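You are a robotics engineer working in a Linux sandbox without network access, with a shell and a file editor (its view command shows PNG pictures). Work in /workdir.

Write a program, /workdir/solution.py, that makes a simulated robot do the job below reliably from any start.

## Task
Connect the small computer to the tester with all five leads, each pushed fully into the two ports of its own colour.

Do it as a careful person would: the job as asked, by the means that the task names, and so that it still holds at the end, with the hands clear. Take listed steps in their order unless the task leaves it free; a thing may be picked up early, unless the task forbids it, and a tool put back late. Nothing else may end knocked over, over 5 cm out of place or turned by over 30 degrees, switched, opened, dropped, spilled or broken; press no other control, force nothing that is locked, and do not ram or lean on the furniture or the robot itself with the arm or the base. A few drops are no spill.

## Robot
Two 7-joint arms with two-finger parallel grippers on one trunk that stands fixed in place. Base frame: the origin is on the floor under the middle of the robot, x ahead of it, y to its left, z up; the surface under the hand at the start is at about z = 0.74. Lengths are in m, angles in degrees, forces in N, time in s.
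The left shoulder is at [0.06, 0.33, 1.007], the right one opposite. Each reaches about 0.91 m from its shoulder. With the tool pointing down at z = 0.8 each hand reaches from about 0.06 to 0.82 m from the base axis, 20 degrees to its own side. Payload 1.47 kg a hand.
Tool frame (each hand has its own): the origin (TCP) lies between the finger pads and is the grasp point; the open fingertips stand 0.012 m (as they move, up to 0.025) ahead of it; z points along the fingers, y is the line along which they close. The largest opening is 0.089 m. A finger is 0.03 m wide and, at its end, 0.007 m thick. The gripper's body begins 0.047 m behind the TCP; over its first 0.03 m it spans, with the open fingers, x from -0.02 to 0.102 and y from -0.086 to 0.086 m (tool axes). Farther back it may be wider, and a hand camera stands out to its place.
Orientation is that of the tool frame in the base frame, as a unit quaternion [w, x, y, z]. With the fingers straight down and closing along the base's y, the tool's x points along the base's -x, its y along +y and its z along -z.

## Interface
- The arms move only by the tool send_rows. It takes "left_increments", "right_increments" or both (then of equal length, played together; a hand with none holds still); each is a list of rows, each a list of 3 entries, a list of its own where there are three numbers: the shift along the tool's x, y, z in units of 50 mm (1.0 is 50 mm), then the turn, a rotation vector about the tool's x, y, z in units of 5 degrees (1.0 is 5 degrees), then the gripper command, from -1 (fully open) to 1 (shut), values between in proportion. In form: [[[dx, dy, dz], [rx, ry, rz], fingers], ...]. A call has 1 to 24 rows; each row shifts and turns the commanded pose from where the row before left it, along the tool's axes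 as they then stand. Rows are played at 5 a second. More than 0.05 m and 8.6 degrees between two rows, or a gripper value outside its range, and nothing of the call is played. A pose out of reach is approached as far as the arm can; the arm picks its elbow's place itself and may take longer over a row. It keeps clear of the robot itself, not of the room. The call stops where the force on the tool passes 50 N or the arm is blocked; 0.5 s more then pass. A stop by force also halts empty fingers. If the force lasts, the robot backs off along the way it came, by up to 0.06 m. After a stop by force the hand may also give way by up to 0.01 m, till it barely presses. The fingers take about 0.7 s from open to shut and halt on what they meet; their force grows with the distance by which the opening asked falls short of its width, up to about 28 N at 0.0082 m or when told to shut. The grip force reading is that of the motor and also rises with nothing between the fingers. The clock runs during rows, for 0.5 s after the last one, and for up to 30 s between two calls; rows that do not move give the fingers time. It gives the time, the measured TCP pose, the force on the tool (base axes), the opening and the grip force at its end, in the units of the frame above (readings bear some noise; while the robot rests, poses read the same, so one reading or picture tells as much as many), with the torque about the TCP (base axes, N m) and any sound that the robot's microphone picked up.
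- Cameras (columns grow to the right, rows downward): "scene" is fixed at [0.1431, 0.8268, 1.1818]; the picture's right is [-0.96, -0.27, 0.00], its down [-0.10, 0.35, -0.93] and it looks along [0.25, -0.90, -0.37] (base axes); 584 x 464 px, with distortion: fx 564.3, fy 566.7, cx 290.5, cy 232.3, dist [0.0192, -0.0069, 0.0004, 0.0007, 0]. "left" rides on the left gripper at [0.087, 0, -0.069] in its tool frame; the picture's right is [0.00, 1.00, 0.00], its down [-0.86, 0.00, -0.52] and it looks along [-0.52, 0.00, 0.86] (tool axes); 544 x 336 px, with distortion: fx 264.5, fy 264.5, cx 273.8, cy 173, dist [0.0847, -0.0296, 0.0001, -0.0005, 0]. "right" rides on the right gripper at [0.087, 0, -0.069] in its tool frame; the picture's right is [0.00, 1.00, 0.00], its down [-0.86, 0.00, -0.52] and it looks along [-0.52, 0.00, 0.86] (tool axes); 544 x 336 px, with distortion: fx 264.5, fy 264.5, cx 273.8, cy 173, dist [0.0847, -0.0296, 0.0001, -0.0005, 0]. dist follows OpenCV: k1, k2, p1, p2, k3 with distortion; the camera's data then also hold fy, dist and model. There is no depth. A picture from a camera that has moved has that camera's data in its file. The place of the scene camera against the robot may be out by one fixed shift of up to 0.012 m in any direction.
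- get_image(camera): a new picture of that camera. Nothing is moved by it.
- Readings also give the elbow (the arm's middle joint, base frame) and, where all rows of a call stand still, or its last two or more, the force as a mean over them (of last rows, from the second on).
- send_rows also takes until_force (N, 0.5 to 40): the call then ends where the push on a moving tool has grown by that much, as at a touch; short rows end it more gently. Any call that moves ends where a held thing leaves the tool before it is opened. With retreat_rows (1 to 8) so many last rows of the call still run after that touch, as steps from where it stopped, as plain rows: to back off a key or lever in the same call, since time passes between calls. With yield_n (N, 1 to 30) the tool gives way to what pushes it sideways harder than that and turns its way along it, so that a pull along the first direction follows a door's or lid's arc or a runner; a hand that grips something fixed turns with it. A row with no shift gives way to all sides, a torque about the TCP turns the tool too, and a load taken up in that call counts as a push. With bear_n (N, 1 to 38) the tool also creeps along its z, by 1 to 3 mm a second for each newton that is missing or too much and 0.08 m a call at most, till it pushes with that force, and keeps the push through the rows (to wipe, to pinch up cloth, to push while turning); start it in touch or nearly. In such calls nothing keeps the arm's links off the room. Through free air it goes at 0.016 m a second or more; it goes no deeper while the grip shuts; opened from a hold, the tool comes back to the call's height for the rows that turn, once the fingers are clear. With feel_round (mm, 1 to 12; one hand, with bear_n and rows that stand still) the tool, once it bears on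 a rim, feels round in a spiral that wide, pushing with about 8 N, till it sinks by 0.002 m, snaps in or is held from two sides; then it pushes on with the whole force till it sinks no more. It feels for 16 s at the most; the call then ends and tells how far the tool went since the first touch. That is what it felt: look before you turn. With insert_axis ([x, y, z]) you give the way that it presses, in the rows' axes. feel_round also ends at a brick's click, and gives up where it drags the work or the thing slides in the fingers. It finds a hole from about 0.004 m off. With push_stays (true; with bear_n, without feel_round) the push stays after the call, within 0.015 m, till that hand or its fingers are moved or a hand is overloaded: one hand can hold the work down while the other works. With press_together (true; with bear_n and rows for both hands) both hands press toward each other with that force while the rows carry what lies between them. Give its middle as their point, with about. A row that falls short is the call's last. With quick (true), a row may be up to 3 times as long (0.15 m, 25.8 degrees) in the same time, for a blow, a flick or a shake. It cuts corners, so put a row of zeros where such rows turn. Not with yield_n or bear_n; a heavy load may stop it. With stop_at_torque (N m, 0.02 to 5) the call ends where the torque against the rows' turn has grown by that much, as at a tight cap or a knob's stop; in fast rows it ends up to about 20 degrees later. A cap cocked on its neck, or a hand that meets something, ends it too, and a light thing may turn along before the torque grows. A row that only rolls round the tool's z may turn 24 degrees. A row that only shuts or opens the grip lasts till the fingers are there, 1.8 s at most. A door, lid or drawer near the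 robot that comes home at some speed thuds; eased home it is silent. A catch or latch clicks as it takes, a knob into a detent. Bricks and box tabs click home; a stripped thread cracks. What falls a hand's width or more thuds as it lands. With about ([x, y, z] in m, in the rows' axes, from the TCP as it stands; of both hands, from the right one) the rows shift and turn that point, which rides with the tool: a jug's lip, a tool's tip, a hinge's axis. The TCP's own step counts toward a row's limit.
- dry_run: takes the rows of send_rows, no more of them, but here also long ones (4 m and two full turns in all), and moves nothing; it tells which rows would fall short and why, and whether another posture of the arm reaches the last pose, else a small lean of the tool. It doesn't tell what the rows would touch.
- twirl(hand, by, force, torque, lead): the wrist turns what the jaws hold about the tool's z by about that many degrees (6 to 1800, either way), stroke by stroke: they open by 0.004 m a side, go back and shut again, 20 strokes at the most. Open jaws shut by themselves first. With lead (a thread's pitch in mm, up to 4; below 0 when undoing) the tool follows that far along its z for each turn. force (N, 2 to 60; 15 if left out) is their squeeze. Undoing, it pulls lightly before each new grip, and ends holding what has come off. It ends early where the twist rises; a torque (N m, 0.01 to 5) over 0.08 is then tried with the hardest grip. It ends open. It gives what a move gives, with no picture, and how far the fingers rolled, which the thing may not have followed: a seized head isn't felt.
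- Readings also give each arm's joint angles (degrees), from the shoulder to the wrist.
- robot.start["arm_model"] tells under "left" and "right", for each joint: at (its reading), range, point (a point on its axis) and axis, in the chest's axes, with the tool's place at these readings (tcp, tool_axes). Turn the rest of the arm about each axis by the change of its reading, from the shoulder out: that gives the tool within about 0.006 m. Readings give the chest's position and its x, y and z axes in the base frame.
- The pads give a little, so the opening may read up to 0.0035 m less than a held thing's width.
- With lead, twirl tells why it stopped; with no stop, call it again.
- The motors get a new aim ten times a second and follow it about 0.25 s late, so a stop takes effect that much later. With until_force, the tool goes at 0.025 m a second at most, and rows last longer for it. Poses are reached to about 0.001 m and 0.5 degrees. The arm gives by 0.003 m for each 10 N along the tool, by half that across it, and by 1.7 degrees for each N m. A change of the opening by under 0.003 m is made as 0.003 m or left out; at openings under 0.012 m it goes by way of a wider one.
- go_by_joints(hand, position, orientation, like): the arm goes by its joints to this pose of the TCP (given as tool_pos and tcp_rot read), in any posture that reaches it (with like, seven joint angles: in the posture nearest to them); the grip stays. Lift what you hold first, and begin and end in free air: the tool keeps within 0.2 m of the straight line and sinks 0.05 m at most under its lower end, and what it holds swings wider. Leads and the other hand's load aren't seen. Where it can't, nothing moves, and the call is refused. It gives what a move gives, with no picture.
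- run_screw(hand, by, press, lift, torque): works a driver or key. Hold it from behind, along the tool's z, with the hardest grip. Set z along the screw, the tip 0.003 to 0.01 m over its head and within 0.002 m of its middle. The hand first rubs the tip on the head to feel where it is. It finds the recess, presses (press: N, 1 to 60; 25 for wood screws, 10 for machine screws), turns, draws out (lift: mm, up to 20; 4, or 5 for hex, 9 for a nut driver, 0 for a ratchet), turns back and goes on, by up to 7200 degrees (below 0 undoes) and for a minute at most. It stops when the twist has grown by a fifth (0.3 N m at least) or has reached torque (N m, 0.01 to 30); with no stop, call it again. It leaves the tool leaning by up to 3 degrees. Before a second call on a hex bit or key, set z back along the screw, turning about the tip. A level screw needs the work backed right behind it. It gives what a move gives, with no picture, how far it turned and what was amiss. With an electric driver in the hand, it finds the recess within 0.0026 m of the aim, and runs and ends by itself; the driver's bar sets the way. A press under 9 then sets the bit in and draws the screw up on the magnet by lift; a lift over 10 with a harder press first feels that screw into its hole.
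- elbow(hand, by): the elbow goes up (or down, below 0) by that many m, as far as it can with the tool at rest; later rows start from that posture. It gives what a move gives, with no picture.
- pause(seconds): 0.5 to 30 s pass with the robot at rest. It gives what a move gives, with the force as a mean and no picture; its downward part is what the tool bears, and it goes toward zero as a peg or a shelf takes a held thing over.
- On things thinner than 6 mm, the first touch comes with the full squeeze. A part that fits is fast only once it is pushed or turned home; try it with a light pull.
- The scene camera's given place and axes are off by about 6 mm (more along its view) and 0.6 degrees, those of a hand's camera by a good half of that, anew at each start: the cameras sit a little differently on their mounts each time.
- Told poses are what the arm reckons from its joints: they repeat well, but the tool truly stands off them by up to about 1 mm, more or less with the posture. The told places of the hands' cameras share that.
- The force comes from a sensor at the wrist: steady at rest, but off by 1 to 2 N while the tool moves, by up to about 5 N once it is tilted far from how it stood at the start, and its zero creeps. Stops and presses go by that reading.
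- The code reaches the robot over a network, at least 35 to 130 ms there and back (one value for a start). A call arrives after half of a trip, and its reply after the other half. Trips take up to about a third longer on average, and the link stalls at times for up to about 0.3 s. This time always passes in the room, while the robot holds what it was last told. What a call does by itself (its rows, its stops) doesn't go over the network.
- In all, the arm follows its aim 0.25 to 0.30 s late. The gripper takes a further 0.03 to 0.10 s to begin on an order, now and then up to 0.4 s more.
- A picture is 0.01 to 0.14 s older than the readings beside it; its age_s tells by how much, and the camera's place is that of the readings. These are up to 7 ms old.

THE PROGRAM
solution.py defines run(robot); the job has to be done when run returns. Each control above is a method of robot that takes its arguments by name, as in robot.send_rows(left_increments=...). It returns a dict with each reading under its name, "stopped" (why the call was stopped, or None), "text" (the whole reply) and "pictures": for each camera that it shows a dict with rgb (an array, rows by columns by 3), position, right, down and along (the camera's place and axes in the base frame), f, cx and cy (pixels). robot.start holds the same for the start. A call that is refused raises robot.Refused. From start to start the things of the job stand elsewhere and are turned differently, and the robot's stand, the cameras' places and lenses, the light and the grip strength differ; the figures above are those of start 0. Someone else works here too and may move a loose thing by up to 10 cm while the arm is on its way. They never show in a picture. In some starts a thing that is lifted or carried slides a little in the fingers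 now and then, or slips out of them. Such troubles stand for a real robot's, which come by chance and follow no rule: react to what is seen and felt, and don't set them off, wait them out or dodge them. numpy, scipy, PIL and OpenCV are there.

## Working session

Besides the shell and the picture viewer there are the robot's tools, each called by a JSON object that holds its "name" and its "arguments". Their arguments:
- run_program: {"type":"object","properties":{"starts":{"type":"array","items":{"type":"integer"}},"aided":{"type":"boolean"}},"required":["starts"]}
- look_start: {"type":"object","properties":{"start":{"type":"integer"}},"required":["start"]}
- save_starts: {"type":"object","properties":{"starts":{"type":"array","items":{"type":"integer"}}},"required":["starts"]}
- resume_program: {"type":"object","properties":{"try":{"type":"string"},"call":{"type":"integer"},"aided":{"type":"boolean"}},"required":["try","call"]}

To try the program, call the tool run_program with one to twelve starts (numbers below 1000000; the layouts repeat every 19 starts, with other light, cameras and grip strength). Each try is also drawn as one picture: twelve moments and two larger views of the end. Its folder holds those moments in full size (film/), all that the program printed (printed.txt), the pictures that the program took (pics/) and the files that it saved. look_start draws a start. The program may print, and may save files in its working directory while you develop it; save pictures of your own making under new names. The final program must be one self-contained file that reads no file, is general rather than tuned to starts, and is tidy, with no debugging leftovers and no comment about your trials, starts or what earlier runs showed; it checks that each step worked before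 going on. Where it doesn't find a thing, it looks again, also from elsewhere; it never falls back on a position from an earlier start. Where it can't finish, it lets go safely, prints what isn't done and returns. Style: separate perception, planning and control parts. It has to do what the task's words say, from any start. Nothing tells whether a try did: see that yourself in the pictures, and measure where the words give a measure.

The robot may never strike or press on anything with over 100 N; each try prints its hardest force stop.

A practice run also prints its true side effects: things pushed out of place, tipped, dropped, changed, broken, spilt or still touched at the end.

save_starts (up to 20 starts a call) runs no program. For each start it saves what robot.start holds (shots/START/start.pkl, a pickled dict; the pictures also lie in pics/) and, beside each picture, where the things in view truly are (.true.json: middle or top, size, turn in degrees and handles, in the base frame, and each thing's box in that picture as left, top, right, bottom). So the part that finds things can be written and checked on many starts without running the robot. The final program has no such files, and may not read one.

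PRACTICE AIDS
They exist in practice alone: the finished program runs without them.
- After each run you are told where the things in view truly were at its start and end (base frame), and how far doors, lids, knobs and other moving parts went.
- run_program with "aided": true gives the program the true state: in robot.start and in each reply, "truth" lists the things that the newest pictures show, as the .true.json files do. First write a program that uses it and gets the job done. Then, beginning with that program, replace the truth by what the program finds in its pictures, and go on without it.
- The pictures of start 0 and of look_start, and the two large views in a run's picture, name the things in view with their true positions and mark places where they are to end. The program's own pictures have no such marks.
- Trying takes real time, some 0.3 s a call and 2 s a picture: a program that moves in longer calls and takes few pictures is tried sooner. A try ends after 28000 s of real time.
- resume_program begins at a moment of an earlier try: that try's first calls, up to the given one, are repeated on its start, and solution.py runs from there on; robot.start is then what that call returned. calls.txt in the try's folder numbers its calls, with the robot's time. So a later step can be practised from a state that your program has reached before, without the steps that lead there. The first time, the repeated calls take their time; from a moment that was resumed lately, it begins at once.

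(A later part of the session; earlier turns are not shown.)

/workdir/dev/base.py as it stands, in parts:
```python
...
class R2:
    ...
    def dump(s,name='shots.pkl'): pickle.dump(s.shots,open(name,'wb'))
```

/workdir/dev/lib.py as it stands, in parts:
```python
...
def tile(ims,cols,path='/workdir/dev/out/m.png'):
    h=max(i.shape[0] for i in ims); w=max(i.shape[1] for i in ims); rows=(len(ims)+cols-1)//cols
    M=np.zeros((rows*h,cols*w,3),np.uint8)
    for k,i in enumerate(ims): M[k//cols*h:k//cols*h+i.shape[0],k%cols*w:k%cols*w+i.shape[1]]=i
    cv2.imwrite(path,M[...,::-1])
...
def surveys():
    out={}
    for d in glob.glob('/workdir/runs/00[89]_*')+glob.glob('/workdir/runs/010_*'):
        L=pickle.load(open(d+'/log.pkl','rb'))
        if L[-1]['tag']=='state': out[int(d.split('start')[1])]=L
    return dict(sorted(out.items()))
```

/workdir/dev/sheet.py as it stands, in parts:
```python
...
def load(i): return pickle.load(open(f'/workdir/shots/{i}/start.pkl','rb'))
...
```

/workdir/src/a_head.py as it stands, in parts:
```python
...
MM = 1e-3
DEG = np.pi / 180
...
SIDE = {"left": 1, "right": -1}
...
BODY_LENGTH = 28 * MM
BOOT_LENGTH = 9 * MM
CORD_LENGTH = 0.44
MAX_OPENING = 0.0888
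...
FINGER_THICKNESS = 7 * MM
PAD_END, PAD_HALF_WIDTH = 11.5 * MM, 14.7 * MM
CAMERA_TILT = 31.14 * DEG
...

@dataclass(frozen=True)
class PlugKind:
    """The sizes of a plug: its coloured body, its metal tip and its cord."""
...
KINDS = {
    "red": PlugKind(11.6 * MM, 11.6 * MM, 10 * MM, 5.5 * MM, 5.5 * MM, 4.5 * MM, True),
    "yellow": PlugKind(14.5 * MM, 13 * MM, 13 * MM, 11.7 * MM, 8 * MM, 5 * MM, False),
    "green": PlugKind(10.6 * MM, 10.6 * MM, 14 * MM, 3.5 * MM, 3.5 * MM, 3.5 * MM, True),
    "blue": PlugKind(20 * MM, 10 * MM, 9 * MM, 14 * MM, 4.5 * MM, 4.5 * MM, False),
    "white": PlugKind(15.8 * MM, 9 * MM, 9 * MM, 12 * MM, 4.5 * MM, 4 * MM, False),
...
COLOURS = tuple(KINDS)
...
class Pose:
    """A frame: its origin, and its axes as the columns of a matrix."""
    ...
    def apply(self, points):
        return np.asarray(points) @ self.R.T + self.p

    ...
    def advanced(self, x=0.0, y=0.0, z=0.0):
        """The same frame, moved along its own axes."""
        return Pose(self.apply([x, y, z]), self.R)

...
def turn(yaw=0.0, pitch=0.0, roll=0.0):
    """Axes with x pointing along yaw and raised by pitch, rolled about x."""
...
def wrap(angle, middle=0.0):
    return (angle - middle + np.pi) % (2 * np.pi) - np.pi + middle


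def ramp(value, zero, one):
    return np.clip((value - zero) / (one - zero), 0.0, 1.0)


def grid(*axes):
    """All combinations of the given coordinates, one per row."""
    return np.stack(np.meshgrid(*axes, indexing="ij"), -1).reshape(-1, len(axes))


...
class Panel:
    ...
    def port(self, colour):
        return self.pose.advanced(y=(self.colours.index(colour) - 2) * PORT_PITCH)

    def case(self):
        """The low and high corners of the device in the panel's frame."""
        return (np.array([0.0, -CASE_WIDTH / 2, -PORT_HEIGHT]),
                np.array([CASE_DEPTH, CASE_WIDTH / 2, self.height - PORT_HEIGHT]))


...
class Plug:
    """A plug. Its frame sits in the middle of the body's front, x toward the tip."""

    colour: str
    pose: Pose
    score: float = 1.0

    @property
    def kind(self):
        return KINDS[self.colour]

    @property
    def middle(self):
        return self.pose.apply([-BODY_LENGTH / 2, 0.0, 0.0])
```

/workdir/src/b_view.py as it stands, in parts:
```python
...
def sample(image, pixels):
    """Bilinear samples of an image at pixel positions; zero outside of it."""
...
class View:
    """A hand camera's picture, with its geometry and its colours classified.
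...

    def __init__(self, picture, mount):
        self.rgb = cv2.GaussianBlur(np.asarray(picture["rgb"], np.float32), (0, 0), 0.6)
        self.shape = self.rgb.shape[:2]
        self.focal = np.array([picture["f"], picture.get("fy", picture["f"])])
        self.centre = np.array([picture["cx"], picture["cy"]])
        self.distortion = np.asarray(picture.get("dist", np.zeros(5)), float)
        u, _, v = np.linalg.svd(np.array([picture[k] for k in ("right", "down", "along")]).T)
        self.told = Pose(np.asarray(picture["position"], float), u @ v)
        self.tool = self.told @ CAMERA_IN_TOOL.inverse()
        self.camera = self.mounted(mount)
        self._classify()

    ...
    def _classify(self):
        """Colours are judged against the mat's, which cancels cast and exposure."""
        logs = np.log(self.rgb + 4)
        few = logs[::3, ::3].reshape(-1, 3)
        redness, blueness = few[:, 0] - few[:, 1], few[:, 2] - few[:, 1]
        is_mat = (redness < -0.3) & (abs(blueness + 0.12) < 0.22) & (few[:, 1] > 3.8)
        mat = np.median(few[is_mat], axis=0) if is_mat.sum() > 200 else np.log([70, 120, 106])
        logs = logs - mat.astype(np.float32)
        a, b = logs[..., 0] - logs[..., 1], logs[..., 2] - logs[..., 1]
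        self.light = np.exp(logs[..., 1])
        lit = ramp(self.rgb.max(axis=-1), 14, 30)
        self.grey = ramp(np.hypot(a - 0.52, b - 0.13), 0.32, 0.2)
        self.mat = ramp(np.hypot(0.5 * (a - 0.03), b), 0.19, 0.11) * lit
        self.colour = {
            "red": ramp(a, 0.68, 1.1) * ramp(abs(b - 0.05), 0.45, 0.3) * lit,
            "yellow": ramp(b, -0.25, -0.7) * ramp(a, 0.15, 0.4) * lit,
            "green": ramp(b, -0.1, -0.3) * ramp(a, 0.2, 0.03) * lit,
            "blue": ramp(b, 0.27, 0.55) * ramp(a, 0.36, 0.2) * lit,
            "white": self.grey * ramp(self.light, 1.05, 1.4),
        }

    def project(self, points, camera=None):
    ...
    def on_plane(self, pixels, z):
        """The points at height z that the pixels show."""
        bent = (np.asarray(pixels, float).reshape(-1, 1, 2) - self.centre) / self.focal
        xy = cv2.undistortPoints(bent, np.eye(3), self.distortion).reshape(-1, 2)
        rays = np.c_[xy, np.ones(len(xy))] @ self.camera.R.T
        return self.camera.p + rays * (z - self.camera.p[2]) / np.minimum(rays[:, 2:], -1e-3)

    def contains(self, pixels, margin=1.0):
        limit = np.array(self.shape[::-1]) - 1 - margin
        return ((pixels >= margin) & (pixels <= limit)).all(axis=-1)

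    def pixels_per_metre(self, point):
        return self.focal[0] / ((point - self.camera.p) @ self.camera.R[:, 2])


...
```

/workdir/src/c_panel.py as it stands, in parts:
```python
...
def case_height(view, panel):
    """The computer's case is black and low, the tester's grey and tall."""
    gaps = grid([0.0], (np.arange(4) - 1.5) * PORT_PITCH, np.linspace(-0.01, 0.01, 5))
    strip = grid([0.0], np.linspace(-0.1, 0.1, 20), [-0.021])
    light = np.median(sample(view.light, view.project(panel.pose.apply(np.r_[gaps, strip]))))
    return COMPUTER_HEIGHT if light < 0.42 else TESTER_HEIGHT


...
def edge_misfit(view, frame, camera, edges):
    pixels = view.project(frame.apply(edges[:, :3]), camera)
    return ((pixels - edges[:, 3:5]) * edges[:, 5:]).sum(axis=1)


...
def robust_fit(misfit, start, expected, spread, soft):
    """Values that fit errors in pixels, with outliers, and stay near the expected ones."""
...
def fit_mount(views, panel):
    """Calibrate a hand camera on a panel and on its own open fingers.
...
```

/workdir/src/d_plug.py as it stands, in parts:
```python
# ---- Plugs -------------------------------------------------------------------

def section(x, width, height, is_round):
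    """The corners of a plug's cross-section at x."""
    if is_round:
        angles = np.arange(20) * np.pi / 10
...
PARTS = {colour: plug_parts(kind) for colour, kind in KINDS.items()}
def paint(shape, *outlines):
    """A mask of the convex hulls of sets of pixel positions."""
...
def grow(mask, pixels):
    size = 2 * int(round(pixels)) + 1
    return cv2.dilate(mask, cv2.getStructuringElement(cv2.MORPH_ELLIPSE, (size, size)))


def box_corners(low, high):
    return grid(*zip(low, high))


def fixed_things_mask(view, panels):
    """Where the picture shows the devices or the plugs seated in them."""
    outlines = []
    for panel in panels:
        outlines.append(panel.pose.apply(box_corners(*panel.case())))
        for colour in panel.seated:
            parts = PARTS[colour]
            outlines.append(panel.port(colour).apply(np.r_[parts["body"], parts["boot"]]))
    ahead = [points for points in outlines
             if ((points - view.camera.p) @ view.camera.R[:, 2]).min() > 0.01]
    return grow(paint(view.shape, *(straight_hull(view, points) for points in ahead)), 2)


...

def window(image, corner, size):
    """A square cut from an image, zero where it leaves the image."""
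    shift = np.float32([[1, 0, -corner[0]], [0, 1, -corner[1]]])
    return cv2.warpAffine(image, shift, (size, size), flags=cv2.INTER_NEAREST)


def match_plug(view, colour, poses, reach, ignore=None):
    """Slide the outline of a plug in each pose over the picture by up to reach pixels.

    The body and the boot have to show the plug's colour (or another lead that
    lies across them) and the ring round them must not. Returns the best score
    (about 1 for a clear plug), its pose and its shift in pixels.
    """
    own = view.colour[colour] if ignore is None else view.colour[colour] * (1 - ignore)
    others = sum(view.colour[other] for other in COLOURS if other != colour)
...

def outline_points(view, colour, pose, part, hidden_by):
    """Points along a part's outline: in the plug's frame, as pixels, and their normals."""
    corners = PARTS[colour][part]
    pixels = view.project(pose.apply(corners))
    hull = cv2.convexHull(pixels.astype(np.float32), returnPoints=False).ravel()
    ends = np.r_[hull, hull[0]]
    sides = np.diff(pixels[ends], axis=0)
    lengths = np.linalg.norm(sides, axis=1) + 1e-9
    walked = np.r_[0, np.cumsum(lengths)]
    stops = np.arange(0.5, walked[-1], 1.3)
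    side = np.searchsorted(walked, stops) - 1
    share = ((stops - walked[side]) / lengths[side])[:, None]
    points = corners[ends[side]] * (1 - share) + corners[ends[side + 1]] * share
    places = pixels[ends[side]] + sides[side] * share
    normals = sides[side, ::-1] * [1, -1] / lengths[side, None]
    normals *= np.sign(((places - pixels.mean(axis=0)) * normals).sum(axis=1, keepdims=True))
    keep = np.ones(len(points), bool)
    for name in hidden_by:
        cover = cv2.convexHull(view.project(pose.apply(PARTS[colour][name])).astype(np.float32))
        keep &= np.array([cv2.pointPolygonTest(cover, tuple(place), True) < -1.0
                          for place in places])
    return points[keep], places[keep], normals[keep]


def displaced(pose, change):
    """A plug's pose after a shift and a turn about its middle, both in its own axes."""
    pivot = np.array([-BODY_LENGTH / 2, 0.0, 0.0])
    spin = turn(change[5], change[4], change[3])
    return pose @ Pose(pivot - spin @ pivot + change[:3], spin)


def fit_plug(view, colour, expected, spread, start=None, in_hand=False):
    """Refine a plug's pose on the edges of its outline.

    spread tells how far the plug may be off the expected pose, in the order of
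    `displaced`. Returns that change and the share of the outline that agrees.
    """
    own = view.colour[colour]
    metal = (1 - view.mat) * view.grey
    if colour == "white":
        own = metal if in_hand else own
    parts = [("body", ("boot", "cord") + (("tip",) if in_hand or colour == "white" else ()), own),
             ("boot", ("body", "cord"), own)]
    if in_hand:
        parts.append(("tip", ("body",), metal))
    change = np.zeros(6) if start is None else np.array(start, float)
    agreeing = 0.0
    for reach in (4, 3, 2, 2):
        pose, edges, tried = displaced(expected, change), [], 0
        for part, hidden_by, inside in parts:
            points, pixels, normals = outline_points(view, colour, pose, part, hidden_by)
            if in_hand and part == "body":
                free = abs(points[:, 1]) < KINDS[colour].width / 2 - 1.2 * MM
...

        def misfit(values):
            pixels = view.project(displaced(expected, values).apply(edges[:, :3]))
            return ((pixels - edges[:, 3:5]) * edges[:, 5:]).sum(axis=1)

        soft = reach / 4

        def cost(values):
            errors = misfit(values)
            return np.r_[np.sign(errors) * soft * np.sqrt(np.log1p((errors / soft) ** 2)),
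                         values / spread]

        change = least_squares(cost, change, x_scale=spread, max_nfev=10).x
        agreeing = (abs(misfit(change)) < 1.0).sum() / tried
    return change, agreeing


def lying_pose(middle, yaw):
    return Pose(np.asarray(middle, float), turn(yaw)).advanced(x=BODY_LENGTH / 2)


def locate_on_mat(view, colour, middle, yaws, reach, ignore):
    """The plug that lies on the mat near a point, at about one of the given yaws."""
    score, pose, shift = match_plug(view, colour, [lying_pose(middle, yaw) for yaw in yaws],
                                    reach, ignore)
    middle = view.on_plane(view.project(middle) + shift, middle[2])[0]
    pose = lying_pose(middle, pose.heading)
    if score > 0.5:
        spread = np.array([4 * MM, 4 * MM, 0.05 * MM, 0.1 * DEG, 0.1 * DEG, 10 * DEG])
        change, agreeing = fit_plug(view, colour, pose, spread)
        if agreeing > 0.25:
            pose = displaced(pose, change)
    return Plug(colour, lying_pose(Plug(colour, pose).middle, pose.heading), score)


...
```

```bash
cd /workdir && python - <<'EOF'
p='src/a_head.py'
s=open(p).read()
s=s.replace('PAD_END, PAD_HALF_WIDTH = 11.5 * MM, 14.7 * MM','PAD_END, PAD_HALF_WIDTH = 11.3 * MM, 14.5 * MM')
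s=s.replace('''    score: float = 1.0

    @property
    def kind''','''    score: float = 1.0
    cord: np.ndarray = None  # points along its cord as far as it was seen

    @property
    def kind''')
open(p,'w').write(s)

p='src/d_plug.py'
s=open(p).read()
i=s.index('def fixed_things_mask'); j=s.index('def window')
s=s[:i]+'''def solids_mask(view, solids):
    """Where the picture shows convex solids, each given by its corners."""
    shares = np.linspace(0, 1, 7)[:, None, None, None]
    outlines = []
    for corners in solids:
        if len(corners) <= 8:
            corners = (corners[:, None] * shares + corners[None] * (1 - shares)).reshape(-1, 3)
        ahead = corners[(corners - view.camera.p) @ view.camera.R[:, 2] > 0.02]
        if len(ahead):
            outlines.append(view.project(ahead))
    return paint(view.shape, *outlines)


def hidden_mask(view, panels):
    """Where the devices, the plugs in them or the hand's own fingers hide the mat."""
    solids = [view.tool.apply(corners) for corners in finger_solids(view.opening)]
    for panel in panels:
        solids.append(panel.pose.apply(box_corners(*panel.case())))
        solids += [panel.port(colour).apply(np.r_[PARTS[colour]["body"], PARTS[colour]["boot"]])
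                   for colour in panel.seated]
    return grow(solids_mask(view, solids), 2)


'''+s[j:]
i=s.index('def match_plug'); j=s.index('def outline_points')
s=s[:i]+'''def match_plug(view, colour, poses, reach, hidden):
    """Slide the outline of a plug in each pose over the picture by up to reach pixels.

    The body and the boot have to show the plug's colour, the ring round them
    must not, and the tip has to be of metal. Returns the best score (about 1
    for a clear plug), its pose and its shift in pixels.
    """
    middle = Plug(colour, poses[0]).middle
    scale = view.pixels_per_metre(middle)
    half = int(min(36 * MM * scale, 110))
    corner = np.round(view.project(middle)).astype(int) - half
    size = 2 * half + 1
    own, metal = (window((image * (1 - hidden)).astype(np.float32), corner - reach, size + 2 * reach)
                  for image in (view.colour[colour], view.metal))

    def mean(mask):
        return mask.astype(np.float32) / max(int(mask.sum()), 1)

    best = (-np.inf, poses[0], np.zeros(2))
    for pose in poses:
        body, boot, cord, tip = (
            paint((size, size), view.project(pose.apply(PARTS[colour][name])) - corner)
            for name in ("body", "boot", "cord", "tip"))
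        whole = body | boot | (tip if colour == "white" else 0)
        ring = grow(whole, max(3.5 * MM * scale, 3)) & ~grow(whole | cord, 1) & 1
        front = ring & grow(tip, 3 * MM * scale)
        inner = cv2.erode(body, np.ones((2, 2), np.uint8))
        stalk = (boot | cord) & ~body & 1
        shape = 0.8 * mean(inner) + 0.25 * mean(stalk) - mean(ring) - 0.4 * mean(front)
        score = (cv2.matchTemplate(own, shape, cv2.TM_CCORR)
                 + cv2.matchTemplate(metal, 0.15 * mean(tip & ~body & 1), cv2.TM_CCORR))
        _, top, _, place = cv2.minMaxLoc(score)
        if top > best[0]:
            best = (top, pose, np.array(place, float) - reach)
    return best


'''+s[j:]
s=s.replace('''    metal = (1 - view.mat) * view.grey
    if colour == "white":
        own = metal if in_hand else own
''','''    if colour == "white" and in_hand:
        own = view.metal
''').replace('parts.append(("tip", ("body",), metal))','parts.append(("tip", ("body",), view.metal))')
i=s.index('        def misfit(values):\n            pixels = view.project(displaced'); j=s.index('    return change, agreeing')
s=s[:i]+'''        def misfit(values):
            return edge_misfit(view, displaced(expected, values), view.camera, edges)

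        change = robust_fit(misfit, change, 0.0, spread, reach / 4)
        agreeing = (abs(misfit(change)) < 1.0).sum() / tried
'''+s[j:]
i=s.index('def locate_on_mat')
s=s[:i]+'''def trace_cord(view, plug, table_z):
    """Follow a plug's cord over the mat for as long as it can be seen."""
    own, step = view.colour[plug.colour].astype(np.float32), 5 * MM
    point = plug.pose.apply([-BODY_LENGTH - BOOT_LENGTH, 0.0, 0.0])
    point[2] = table_z + plug.kind.cord / 2
    heading, points = plug.pose.heading + np.pi, [point]
    bends, lengths = np.arange(-32, 33, 4) * DEG, np.arange(1, 21, 1.5) * MM
    while len(points) * step < CORD_LENGTH:
        ways = np.c_[np.cos(heading + bends), np.sin(heading + bends), 0 * bends]
        seen = sample(own, view.project(points[-1] + ways[:, None] * lengths[:, None])).mean(axis=1)
        best = (seen - 0.2 * abs(bends)).argmax()
        if seen[best] < 0.22:
            break
        heading += bends[best]
        points.append(points[-1] + step * ways[best])
    return np.array(points)


def locate_on_mat(view, colour, middle, yaws, reach, hidden):
    """The plug that lies on the mat near a point, at about one of the given yaws."""
    score, pose, shift = match_plug(view, colour, [lying_pose(middle, yaw) for yaw in yaws],
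                                    int(reach * view.pixels_per_metre(middle)), hidden)
    middle = view.on_plane(view.project(middle) + shift, middle[2])[0]
    plug = Plug(colour, lying_pose(middle, pose.heading), score)
    if score > 0.45:
        spread = np.array([4 * MM, 4 * MM, 0.05 * MM, 0.1 * DEG, 0.1 * DEG, 10 * DEG])
        change, agreeing = fit_plug(view, colour, plug.pose, spread)
        if agreeing > 0.25:
            plug.pose = displaced(plug.pose, change)
            plug.pose = lying_pose(plug.middle, plug.pose.heading)
            plug.score = max(score, match_plug(view, colour, [plug.pose], 1, hidden)[0])
        plug.cord = trace_cord(view, plug, middle[2] - plug.kind.height / 2)
    return plug


def find_plugs(view, panels, colours):
    """All loose plugs of the given colours that a picture shows, best first."""
    hidden = hidden_mask(view, panels)
    table_z = np.mean([panel.table_z for panel in panels])
    scale = view.pixels_per_metre(view.on_plane(view.centre, table_z)[0])
    near_mat = cv2.blur(view.mat.astype(np.float32), (41, 41)) > 0.2
    plugs = []
    for colour in colours:
        kind, own = KINDS[colour], (view.colour[colour] * (1 - hidden)).astype(np.float32)
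        thick = cv2.GaussianBlur(own, (0, 0), 0.33 * kind.width * scale)
        wide = cv2.GaussianBlur(own, (0, 0), 25 * MM * scale)
        peaks = (thick > 0.5) & (wide < 0.4) & (thick == cv2.dilate(thick, np.ones((11, 11))))
        spots = np.argwhere(peaks)[np.argsort(-(thick + near_mat)[peaks])][:6, ::-1]
        tried, found = [], []
        for middle in view.on_plane(spots, table_z + kind.height / 2) if len(spots) else []:
            if any(np.linalg.norm(middle - other) < 16 * MM for other in tried):
                continue
            plug = locate_on_mat(view, colour, middle, np.arange(0, 360, 15) * DEG, 11 * MM, hidden)
            tried.append(plug.middle)
            ends = view.project(plug.pose.apply([[0.0, 0, 0], [-BODY_LENGTH - BOOT_LENGTH, 0, 0]]))
            if plug.score > PLUG_SCORE and view.contains(ends, 3).all():
                found.append(plug)
        plugs += found
    return sorted(plugs, key=lambda plug: -plug.score)


'''
s=s.replace('''# ---- Plugs -------------------------------------------------------------------
''','''# ---- Plugs -------------------------------------------------------------------

PLUG_SCORE = 0.5

''')
s=s.replace('''def box_corners(low, high):
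    return grid(*zip(low, high))


''','')
open(p,'w').write(s)

p='src/a_head.py'
s=open(p).read()
s=s.replace('''@dataclass
class Panel''','''def box_corners(low, high):
    return grid(*zip(low, high))


def finger_solids(opening):
    """The convex parts of both fingers and their links, as corners in the tool frame."""
    drawn_in = 12 * (opening / MAX_OPENING) ** 2
    parts = [box_corners([-15, 0, -12], [15, 7, 25]), box_corners([-12, 6, -20], [12, 14, 15]),
             np.r_[grid([-14, 14], [0, 17], [-16]), grid([-9, 9], [-4, 53], [-38])]]
    return [(part + [0, opening / 2 / MM, -drawn_in]) * [MM, side * MM, MM]
            for part in parts for side in (1, -1)]


@dataclass
class Panel''')
open(p,'w').write(s)
p='src/b_view.py'
s=open(p).read()
s=s.replace('def __init__(self, picture, mount):','def __init__(self, picture, mount, opening=MAX_OPENING):\n        self.opening = opening')
s=s.replace('''        self.colour = {''','''        self.metal = (1 - self.mat) * self.grey * ramp(self.light, 0.3, 0.5)
        self.colour = {''')
open(p,'w').write(s)
EOF
cd dev; cat > mk.py <<'EOF'
from lib import *
D={}
for st,L in surveys().items():
    ps=[];vs=[]
    for k,h in enumerate(SIDE):
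        pl,cols=L[-1]['panels'][k]
        cal=[View(e['picture'],np.zeros(6)) for e in L[:-1] if e['cam']==h and e['tag']=='cal']
        p=Panel(pl,cols,.1); m,p.place,sh=fit_mount(cal,p); p.height=case_height(View([e for e in L[:-1] if e['cam']==h][-3]['picture'],m),p); ps.append(p)
        vs+=[(h,e['picture'],m,e['truth']) for e in L[:-1] if e['cam']==h and e['tag']=='over']
    D[st]=(ps,vs); print(st,[(round(p.place[2]*1e3,1),p.height) for p in ps],end=' ')
pickle.dump(D,open('out/over.pkl','wb'))
EOF
python mk.py; cat > t3.py <<'EOF'
from lib import *
D=pickle.load(open('out/over.pkl','rb')); E=[]; TS=[]; tt=[]
for st,(ps,vs) in D.items():
    out=[]
    for n,(h,pic,m,T) in enumerate(vs):
        v=View(pic,m,0.0); t=time.time(); pl=find_plugs(v,ps,COLOURS); tt.append(time.time()-t); hid=hidden_mask(v,ps)
        tr=[x for x in T if 'plug' in x['name']]; seen=set()
        for p in pl:
            c=p.pose.apply([(p.kind.tip_length-BODY_LENGTH)/2,0,0])
            cand=[(np.linalg.norm(c[:2]-x['centre'][:2]),k) for k,x in enumerate(tr) if x['name'].startswith(p.colour)]
            d,k=min(cand) if cand else (1,0)
            if d>0.012: out.append(f'FALSE {n} {p.colour} {p.score:.2f} {len(p.cord)} {v.project(c).astype(int)}')
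            else:
                dy=wrap(p.pose.heading-(tr[k]['yaw']+90)*DEG)/DEG
                seen.add(k); E.append(np.r_[p.pose.R.T@(c-tr[k]['centre'])*1e3,dy,COLOURS.index(p.colour)]); TS.append(p.score)
                if abs(dy)>5 or p.score<0.75 or d>.003 or len(p.cord)<6: out.append(f'weak {n} {p.colour} {p.score:.2f} {len(p.cord)} dyaw {dy:.0f} d {d*1e3:.1f} {v.project(c).astype(int)}')
        for k,x in enumerate(tr):
            P=lying_pose(x['centre'],(x['yaw']+90)*DEG); q=v.project(P.apply([[-.004,0,0],[-.024,0,0],[-.042,0,0]]))
            if k not in seen and v.contains(q,3).all() and not sample(hid.astype(np.float32),q).any(): out.append(f"MISS {n} {x['name'][:5]} {q[1].astype(int)}")
    print(st,out)
E=np.array(E); print(np.mean(tt),np.percentile(TS,[0,5,20,50]))
for k,c in enumerate(COLOURS): e=E[E[:,4]==k]; print(c,len(e),np.median(e,0)[:4],1.48*np.median(abs(e-np.median(e,0)),0)[:4])
EOF
echo; python t3.py
```

```text
0 [(np.float64(779.2), 0.08), (np.float64(780.6), 0.122)] 1 [(np.float64(779.9), 0.08), (np.float64(779.5), 0.122)] 2 [(np.float64(779.1), 0.08), (np.float64(778.9), 0.122)] 3 [(np.float64(779.3), 0.08), (np.float64(778.8), 0.122)] 4 [(np.float64(778.8), 0.08), (np.float64(779.5), 0.122)] 5 [(np.float64(779.4), 0.08), (np.float64(779.6), 0.122)] 6 [(np.float64(781.0), 0.08), (np.float64(779.2), 0.122)] 7 [(np.float64(778.9), 0.08), (np.float64(779.5), 0.122)] 8 [(np.float64(779.6), 0.08), (np.float64(779.8), 0.122)] 9 [(np.float64(779.3), 0.08), (np.float64(779.0), 0.122)] 10 [(np.float64(778.2), 0.08), (np.float64(779.1), 0.122)] 11 [(np.float64(779.6), 0.08), (np.float64(779.7), 0.122)] 12 [(np.float64(779.2), 0.08), (np.float64(779.6), 0.122)] 13 [(np.float64(779.5), 0.08), (np.float64(780.4), 0.122)] 
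0 ['weak 0 green 1.07 26 dyaw 2 d 3.1 [145 246]', 'weak 0 red 1.05 20 dyaw 1 d 3.1 [120 166]', 'FALSE 0 red 0.62 23 [407 210]', 'FALSE 0 green 0.58 25 [ 10 276]', 'FALSE 0 red 0.56 7 [402 159]', 'FALSE 0 yellow 0.50 1 [534 176]', 'FALSE 1 green 0.63 21 [215 241]', 'FALSE 1 green 0.51 17 [136 280]', 'weak 2 blue 1.09 29 dyaw 1 d 3.7 [384 170]', 'weak 2 yellow 1.05 28 dyaw -1 d 4.3 [392 229]', 'weak 2 red 1.01 3 dyaw 0 d 1.2 [203 265]', 'FALSE 2 yellow 0.95 21 [ 17 181]', 'FALSE 2 yellow 0.59 11 [ 72 182]', 'FALSE 2 yellow 0.59 18 [110 182]', 'FALSE 2 yellow 0.50 27 [532 218]', 'FALSE 3 green 0.58 30 [388 286]']
1 ['FALSE 0 red 0.64 21 [412 239]', 'FALSE 0 red 0.61 21 [411 182]', 'FALSE 0 red 0.61 20 [528 240]', 'FALSE 0 green 0.53 4 [ 39 232]', 'weak 1 white 0.92 82 dyaw 4 d 4.1 [416  55]', 'FALSE 1 green 0.50 42 [100 246]', 'weak 2 yellow 1.07 24 dyaw 0 d 4.2 [409 166]', 'FALSE 2 yellow 0.94 25 [ 17 179]', 'FALSE 2 yellow 0.88 28 [155 181]', 'FALSE 2 green 0.60 40 [337 291]', 'FALSE 2 yellow 0.56 20 [ 44 179]', 'FALSE 2 yellow 0.54 21 [119 181]', 'FALSE 2 yellow 0.54 12 [ 78 181]', 'FALSE 3 green 0.68 24 [224 247]', 'FALSE 3 green 0.63 46 [532 197]', 'FALSE 3 green 0.61 10 [171 270]']
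2 ['FALSE 0 green 0.60 14 [132 258]', 'FALSE 0 red 0.60 22 [413 234]', 'FALSE 0 green 0.51 16 [446 216]', 'FALSE 1 green 0.60 31 [171 244]', 'FALSE 1 green 0.54 28 [ 14 232]', 'FALSE 1 green 0.50 9 [ 67 237]', 'FALSE 2 yellow 0.92 25 [ 15 179]', 'FALSE 2 yellow 0.59 20 [117 177]', 'FALSE 2 yellow 0.58 18 [ 48 178]', 'FALSE 2 yellow 0.55 11 [ 77 177]', 'FALSE 2 green 0.53 28 [388 238]', 'FALSE 2 green 0.52 43 [321 249]', 'weak 3 blue 1.10 85 dyaw -3 d 3.2 [130 130]', 'weak 3 white 0.93 88 dyaw -3 d 5.0 [102  73]', 'weak 3 red 0.71 1 dyaw -0 d 1.6 [239 212]', 'FALSE 3 green 0.65 23 [312 224]', 'FALSE 3 green 0.59 27 [430 234]']
3 ['FALSE 0 red 0.64 22 [416 219]', 'FALSE 0 red 0.62 22 [415 165]', 'FALSE 0 green 0.56 46 [237 221]', 'FALSE 0 red 0.56 20 [528 220]', 'FALSE 1 green 0.61 25 [126 196]', 'weak 2 green 1.11 31 dyaw 0 d 4.0 [372 220]', 'weak 2 red 1.09 22 dyaw 1 d 4.0 [416 105]', 'weak 2 yellow 1.01 10 dyaw 3 d 7.7 [471 180]', 'FALSE 2 yellow 0.91 30 [ 16 174]', 'FALSE 2 yellow 0.59 14 [ 90 174]', 'FALSE 2 yellow 0.57 22 [ 55 174]', 'FALSE 2 green 0.53 27 [514 203]', 'weak 3 white 1.01 51 dyaw -2 d 4.4 [ 96 117]', 'FALSE 3 green 0.61 26 [395 183]', 'FALSE 3 green 0.54 27 [361 182]', 'FALSE 3 green 0.51 24 [404 188]']
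4 ['weak 0 yellow 1.04 25 dyaw -0 d 5.0 [140 213]', 'FALSE 0 green 0.64 26 [ 72 263]', 'FALSE 0 green 0.63 5 [ 46 260]', 'FALSE 0 red 0.61 24 [406 239]', 'FALSE 0 yellow 0.54 1 [525 223]', 'weak 1 green 1.07 4 dyaw -1 d 1.1 [349 244]', 'FALSE 1 green 0.62 37 [ 65 205]', 'FALSE 1 green 0.60 5 [ 45 191]', 'FALSE 1 yellow 0.54 37 [109 217]', 'FALSE 1 green 0.53 28 [102 216]', 'FALSE 1 green 0.50 29 [154 224]', 'FALSE 2 yellow 0.94 23 [ 16 188]', 'FALSE 2 yellow 0.62 17 [ 46 188]', 'FALSE 2 green 0.62 9 [480 246]', 'FALSE 2 green 0.61 28 [451 236]', 'FALSE 2 yellow 0.60 21 [121 188]', 'weak 3 white 0.96 88 dyaw -1 d 6.5 [ 62 132]', 'FALSE 3 green 0.61 41 [329 219]', 'FALSE 3 green 0.61 8 [480 253]', 'FALSE 3 green 0.59 66 [451 255]']
5 ['FALSE 0 red 0.66 16 [440 239]', 'FALSE 0 red 0.65 27 [435 187]', 'FALSE 0 green 0.59 45 [ 12 242]', 'weak 2 yellow 1.07 24 dyaw -0 d 4.6 [409 231]', 'FALSE 2 yellow 0.94 28 [ 18 181]', 'FALSE 2 yellow 0.59 6 [ 47 182]', 'FALSE 2 green 0.57 18 [435 232]', 'FALSE 2 yellow 0.55 20 [116 182]', 'FALSE 2 yellow 0.55 12 [ 77 182]', 'FALSE 2 blue 0.53 88 [168 299]', 'FALSE 3 green 0.61 49 [292 211]', 'FALSE 3 blue 0.54 26 [ 15 192]']
6 ['FALSE 0 green 0.59 4 [497 201]', 'FALSE 0 red 0.58 21 [415 211]', 'FALSE 0 green 0.54 6 [177 295]', 'FALSE 0 green 0.54 8 [214 286]', 'FALSE 0 red 0.53 19 [528 212]', 'weak 1 white 0.96 88 dyaw 1 d 3.3 [439  97]', 'FALSE 1 green 0.62 27 [325 281]', 'FALSE 1 green 0.54 31 [173 277]', 'weak 2 green 1.06 22 dyaw 0 d 3.3 [411 273]', 'FALSE 2 yellow 0.92 29 [ 16 176]', 'FALSE 2 yellow 0.64 22 [ 49 176]', 'FALSE 2 green 0.62 22 [531 274]', 'FALSE 2 yellow 0.62 13 [ 84 176]', 'FALSE 2 yellow 0.58 20 [120 176]', 'FALSE 3 green 0.68 27 [322 263]', 'FALSE 3 green 0.51 21 [434 265]']
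7 ['weak 0 yellow 0.83 1 dyaw -1 d 0.9 [308 206]', 'FALSE 0 green 0.63 11 [ 67 184]', 'FALSE 0 green 0.56 7 [ 27 157]', 'FALSE 0 green 0.55 12 [ 42 163]', 'FALSE 0 red 0.52 19 [528 208]', 'weak 1 white 1.01 88 dyaw -0 d 3.4 [449 121]', 'FALSE 1 green 0.63 34 [104 164]', 'FALSE 1 green 0.58 40 [ 84 179]', 'FALSE 1 green 0.56 28 [128 143]', 'FALSE 1 green 0.54 7 [ 84 194]', 'weak 2 green 1.11 15 dyaw -2 d 3.1 [491 249]', 'weak 2 yellow 1.04 19 dyaw 0 d 6.2 [426 184]', 'FALSE 2 yellow 0.91 27 [ 17 174]', 'FALSE 2 yellow 0.63 20 [ 54 172]', 'FALSE 2 yellow 0.61 20 [122 172]', 'FALSE 3 green 0.64 33 [375 161]', 'FALSE 3 green 0.62 44 [507 168]', 'FALSE 3 green 0.53 8 [364 187]']
8 ['FALSE 0 red 0.66 20 [422 221]', 'FALSE 0 red 0.63 20 [422 166]', 'FALSE 0 red 0.62 7 [417 169]', 'FALSE 0 green 0.61 45 [235 246]', 'FALSE 0 red 0.60 18 [528 223]', 'FALSE 1 white 0.76 59 [533  25]', 'weak 2 blue 1.02 18 dyaw 1 d 3.8 [432 145]', 'FALSE 2 yellow 0.93 28 [ 15 180]', 'FALSE 2 yellow 0.62 25 [ 28 180]', 'FALSE 2 yellow 0.59 12 [ 80 181]', 'FALSE 2 yellow 0.57 9 [108 180]', 'weak 3 white 0.99 88 dyaw 0 d 4.5 [105 182]', 'FALSE 3 blue 0.53 27 [ 13 192]']
9 ['weak 0 yellow 1.09 32 dyaw 0 d 3.3 [174 183]', 'FALSE 0 green 0.79 44 [229 226]', 'FALSE 0 red 0.70 21 [419 211]', 'FALSE 0 red 0.66 20 [529 211]', 'FALSE 0 red 0.64 7 [414 160]', 'weak 1 white 0.95 88 dyaw 5 d 4.0 [433  73]', 'weak 2 red 1.07 30 dyaw -0 d 3.0 [382 160]', 'FALSE 2 yellow 0.92 30 [ 15 176]', 'FALSE 2 yellow 0.56 21 [124 172]', 'FALSE 2 yellow 0.55 22 [ 53 173]', 'FALSE 2 yellow 0.54 18 [ 71 173]', 'FALSE 3 green 0.68 9 [236 242]']
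10 ['weak 0 yellow 1.04 26 dyaw 2 d 5.2 [146 221]', 'weak 0 blue 1.04 23 dyaw -1 d 3.2 [130 138]', 'FALSE 0 red 0.59 21 [420 213]', 'FALSE 0 red 0.59 21 [420 159]', 'FALSE 0 red 0.56 7 [415 163]', 'FALSE 0 green 0.53 53 [ 99 216]', 'FALSE 0 red 0.52 19 [529 214]', 'weak 1 white 0.96 88 dyaw 2 d 3.0 [468 108]', 'FALSE 1 green 0.51 88 [ 88 206]', 'weak 2 green 1.04 23 dyaw -0 d 4.4 [414 250]', 'FALSE 2 yellow 0.93 25 [ 14 175]', 'FALSE 2 green 0.63 22 [529 224]', 'FALSE 2 yellow 0.59 12 [ 78 175]', 'FALSE 2 yellow 0.57 18 [ 50 176]', 'FALSE 2 yellow 0.56 21 [121 177]', 'FALSE 2 blue 0.55 88 [160 298]', 'FALSE 3 green 0.51 7 [487 214]', 'FALSE 3 green 0.51 44 [318 220]', 'FALSE 3 green 0.51 28 [438 206]']
11 ['FALSE 0 red 0.62 17 [435 237]', 'FALSE 0 red 0.58 7 [430 184]', 'weak 2 green 1.09 27 dyaw 2 d 4.0 [385 258]', 'weak 2 yellow 1.06 24 dyaw -1 d 5.9 [401 222]', 'weak 2 red 1.05 15 dyaw 1 d 5.1 [445 183]', 'FALSE 2 yellow 0.93 30 [ 14 177]', 'FALSE 2 green 0.65 26 [529 257]', 'FALSE 2 yellow 0.61 5 [ 46 177]', 'FALSE 2 yellow 0.57 13 [ 87 178]', 'FALSE 3 yellow 0.75 1 [ 12 175]', 'weak 3 yellow 0.70 1 dyaw 1 d 1.4 [247 209]']
12 ['FALSE 0 red 0.63 15 [446 244]', 'FALSE 0 red 0.63 15 [447 189]', 'FALSE 0 red 0.62 7 [442 192]', 'FALSE 0 green 0.59 3 [ 37 271]', 'FALSE 0 green 0.58 24 [ 66 258]', 'weak 1 green 0.98 2 dyaw -1 d 1.2 [341 249]', 'weak 2 blue 1.06 29 dyaw -0 d 4.0 [382  97]', 'weak 2 yellow 1.00 17 dyaw -6 d 7.4 [437 254]', 'FALSE 2 yellow 0.94 27 [ 18 183]', 'FALSE 2 green 0.60 42 [324 260]', 'FALSE 2 green 0.58 19 [433 264]', 'FALSE 2 yellow 0.58 24 [ 33 183]', 'FALSE 2 yellow 0.56 10 [104 183]', 'FALSE 2 yellow 0.56 16 [ 71 183]', 'FALSE 2 green 0.55 43 [532 284]', 'FALSE 2 blue 0.51 34 [ 14 206]', 'weak 3 yellow 0.57 49 dyaw -6 d 11.7 [296 220]', 'FALSE 3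 green 0.55 14 [458 233]', 'FALSE 3 green 0.53 24 [435 239]', 'FALSE 3 blue 0.51 27 [ 14 194]']
13 ['weak 0 yellow 1.01 20 dyaw 2 d 7.1 [125 237]', 'FALSE 0 red 0.65 18 [426 214]', 'FALSE 0 red 0.62 18 [430 158]', 'FALSE 0 red 0.57 16 [528 215]', 'weak 2 blue 1.04 26 dyaw -2 d 3.9 [395 188]', 'FALSE 2 yellow 0.93 26 [ 15 180]', 'FALSE 2 yellow 0.86 29 [161 182]', 'FALSE 2 green 0.67 43 [317 224]', 'FALSE 2 yellow 0.59 19 [ 52 180]', 'FALSE 2 yellow 0.56 21 [121 182]', 'FALSE 2 blue 0.54 88 [165 299]', 'FALSE 3 blue 0.51 25 [  8 199]']
0.9491888497556958 [0.57 0.95 1.   1.07]
red 51 [-0.34 -0.17 -0.7   0.17] [1.24 0.89 0.54 0.46]
yellow 48 [-0.95 -0.03 -1.03  0.05] [1.51 0.71 0.46 0.87]
green 41 [-0.69 -0.49 -0.48  0.37] [1.06 1.51 0.62 1.25]
blue 56 [-0.38 -0.23 -0.78  0.17] [1.14 0.72 0.51 1.05]
white 55 [ 0.93 -0.33 -1.07 -0.06] [1.4  1.07 0.45 0.73]
```

```bash
cd /workdir/dev; cat >> lib.py <<'EOF'
def overlay(v,rgb,items,centre,half=36,sc=6,gamma=1):
    c=np.round(v.project(centre)).astype(int)-half
    im=window((255*(np.asarray(rgb)/255)**gamma).astype(np.uint8),c,2*half); im=cv2.resize(im,None,fx=sc,fy=sc,interpolation=cv2.INTER_CUBIC)
    for colour,pose,col in items:
        for part in ('body','boot','tip'):
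            q=(v.project(pose.apply(PARTS[colour][part]))-c+.5)*sc-.5
            cv2.polylines(im,[cv2.convexHull(np.round(q).astype(np.int32))],True,col,1)
    return im
def true_pose(x):
    k=KINDS[x['name'].split()[0]]
    return Pose(np.array(x['centre'],float),turn((x['yaw']+90)*DEG)).advanced(x=(BODY_LENGTH-k.tip_length)/2)
EOF
cat > t4.py <<'EOF'
from lib import *
D=pickle.load(open('out/over.pkl','rb')); ims=[]
for st,n,col in ((3,2,'yellow'),(4,3,'white'),(13,0,'yellow'),(11,2,'red'),(3,2,'green'),(12,2,'blue'),(12,3,'yellow'),(9,0,'green')):
    ps,vs=D[st]; h,pic,m,T=vs[n]; v=View(pic,m,0.0); pl=find_plugs(v,ps,[col]); p=pl[0] if st not in (9,) else pl[1]
    x=min([x for x in T if x['name'].startswith(col) and 'plug' in x['name']],key=lambda x:np.linalg.norm(p.middle-x['centre']))
    ims.append(overlay(v,pic['rgb'],[(col,p.pose,(255,0,255)),(col,true_pose(x),(0,0,0))],p.middle))
tile(ims,4)
EOF
python t4.py
```

```text
Traceback (most recent call last):
  File "/workdir/dev/t4.py", line 4, in <module>
    ps,vs=D[st]; h,pic,m,T=vs[n]; v=View(pic,m,0.0); pl=find_plugs(v,ps,[col]); p=pl[0] if st not in (9,) else pl[1]
                                                                                                               ~~^^^
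IndexError: list index out of range
```

View /workdir/dev/out/m.png

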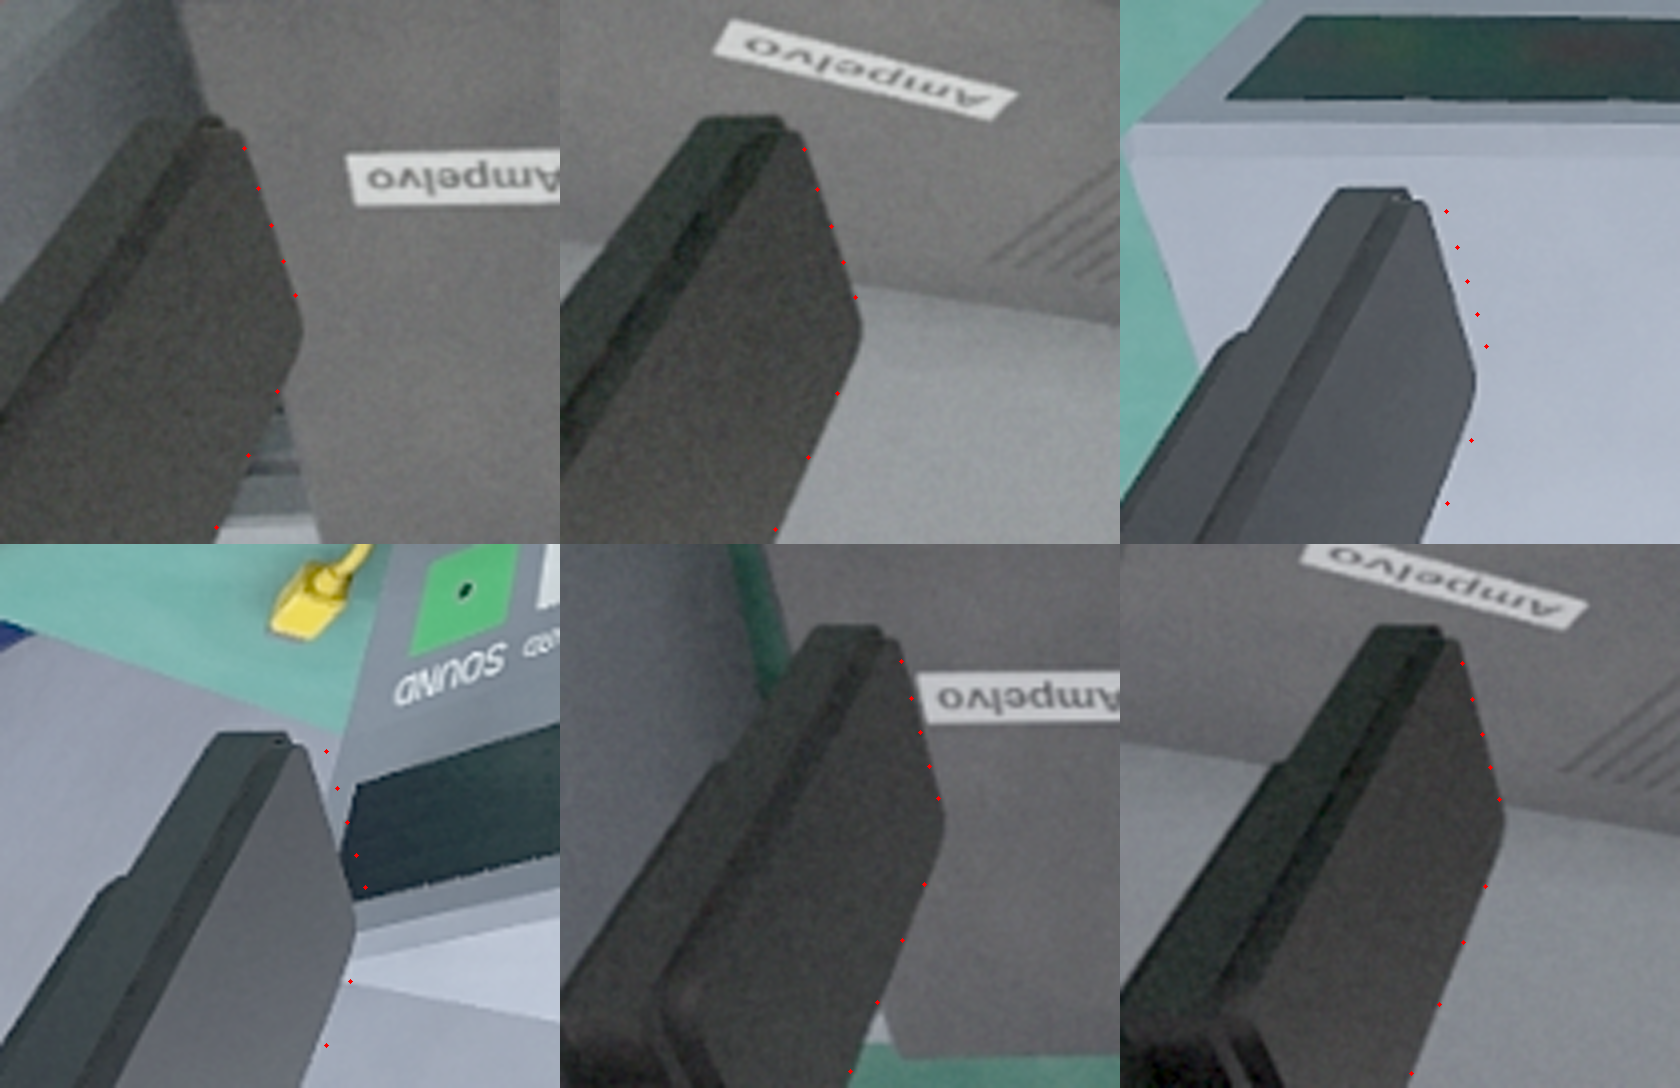

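```bash
cd /workdir/dev; sed -i 's/p=pl\[0\] if st not in (9,) else pl\[1\]/p=pl[0]/' t4.py; python t4.py
```

```text
(no output)
```

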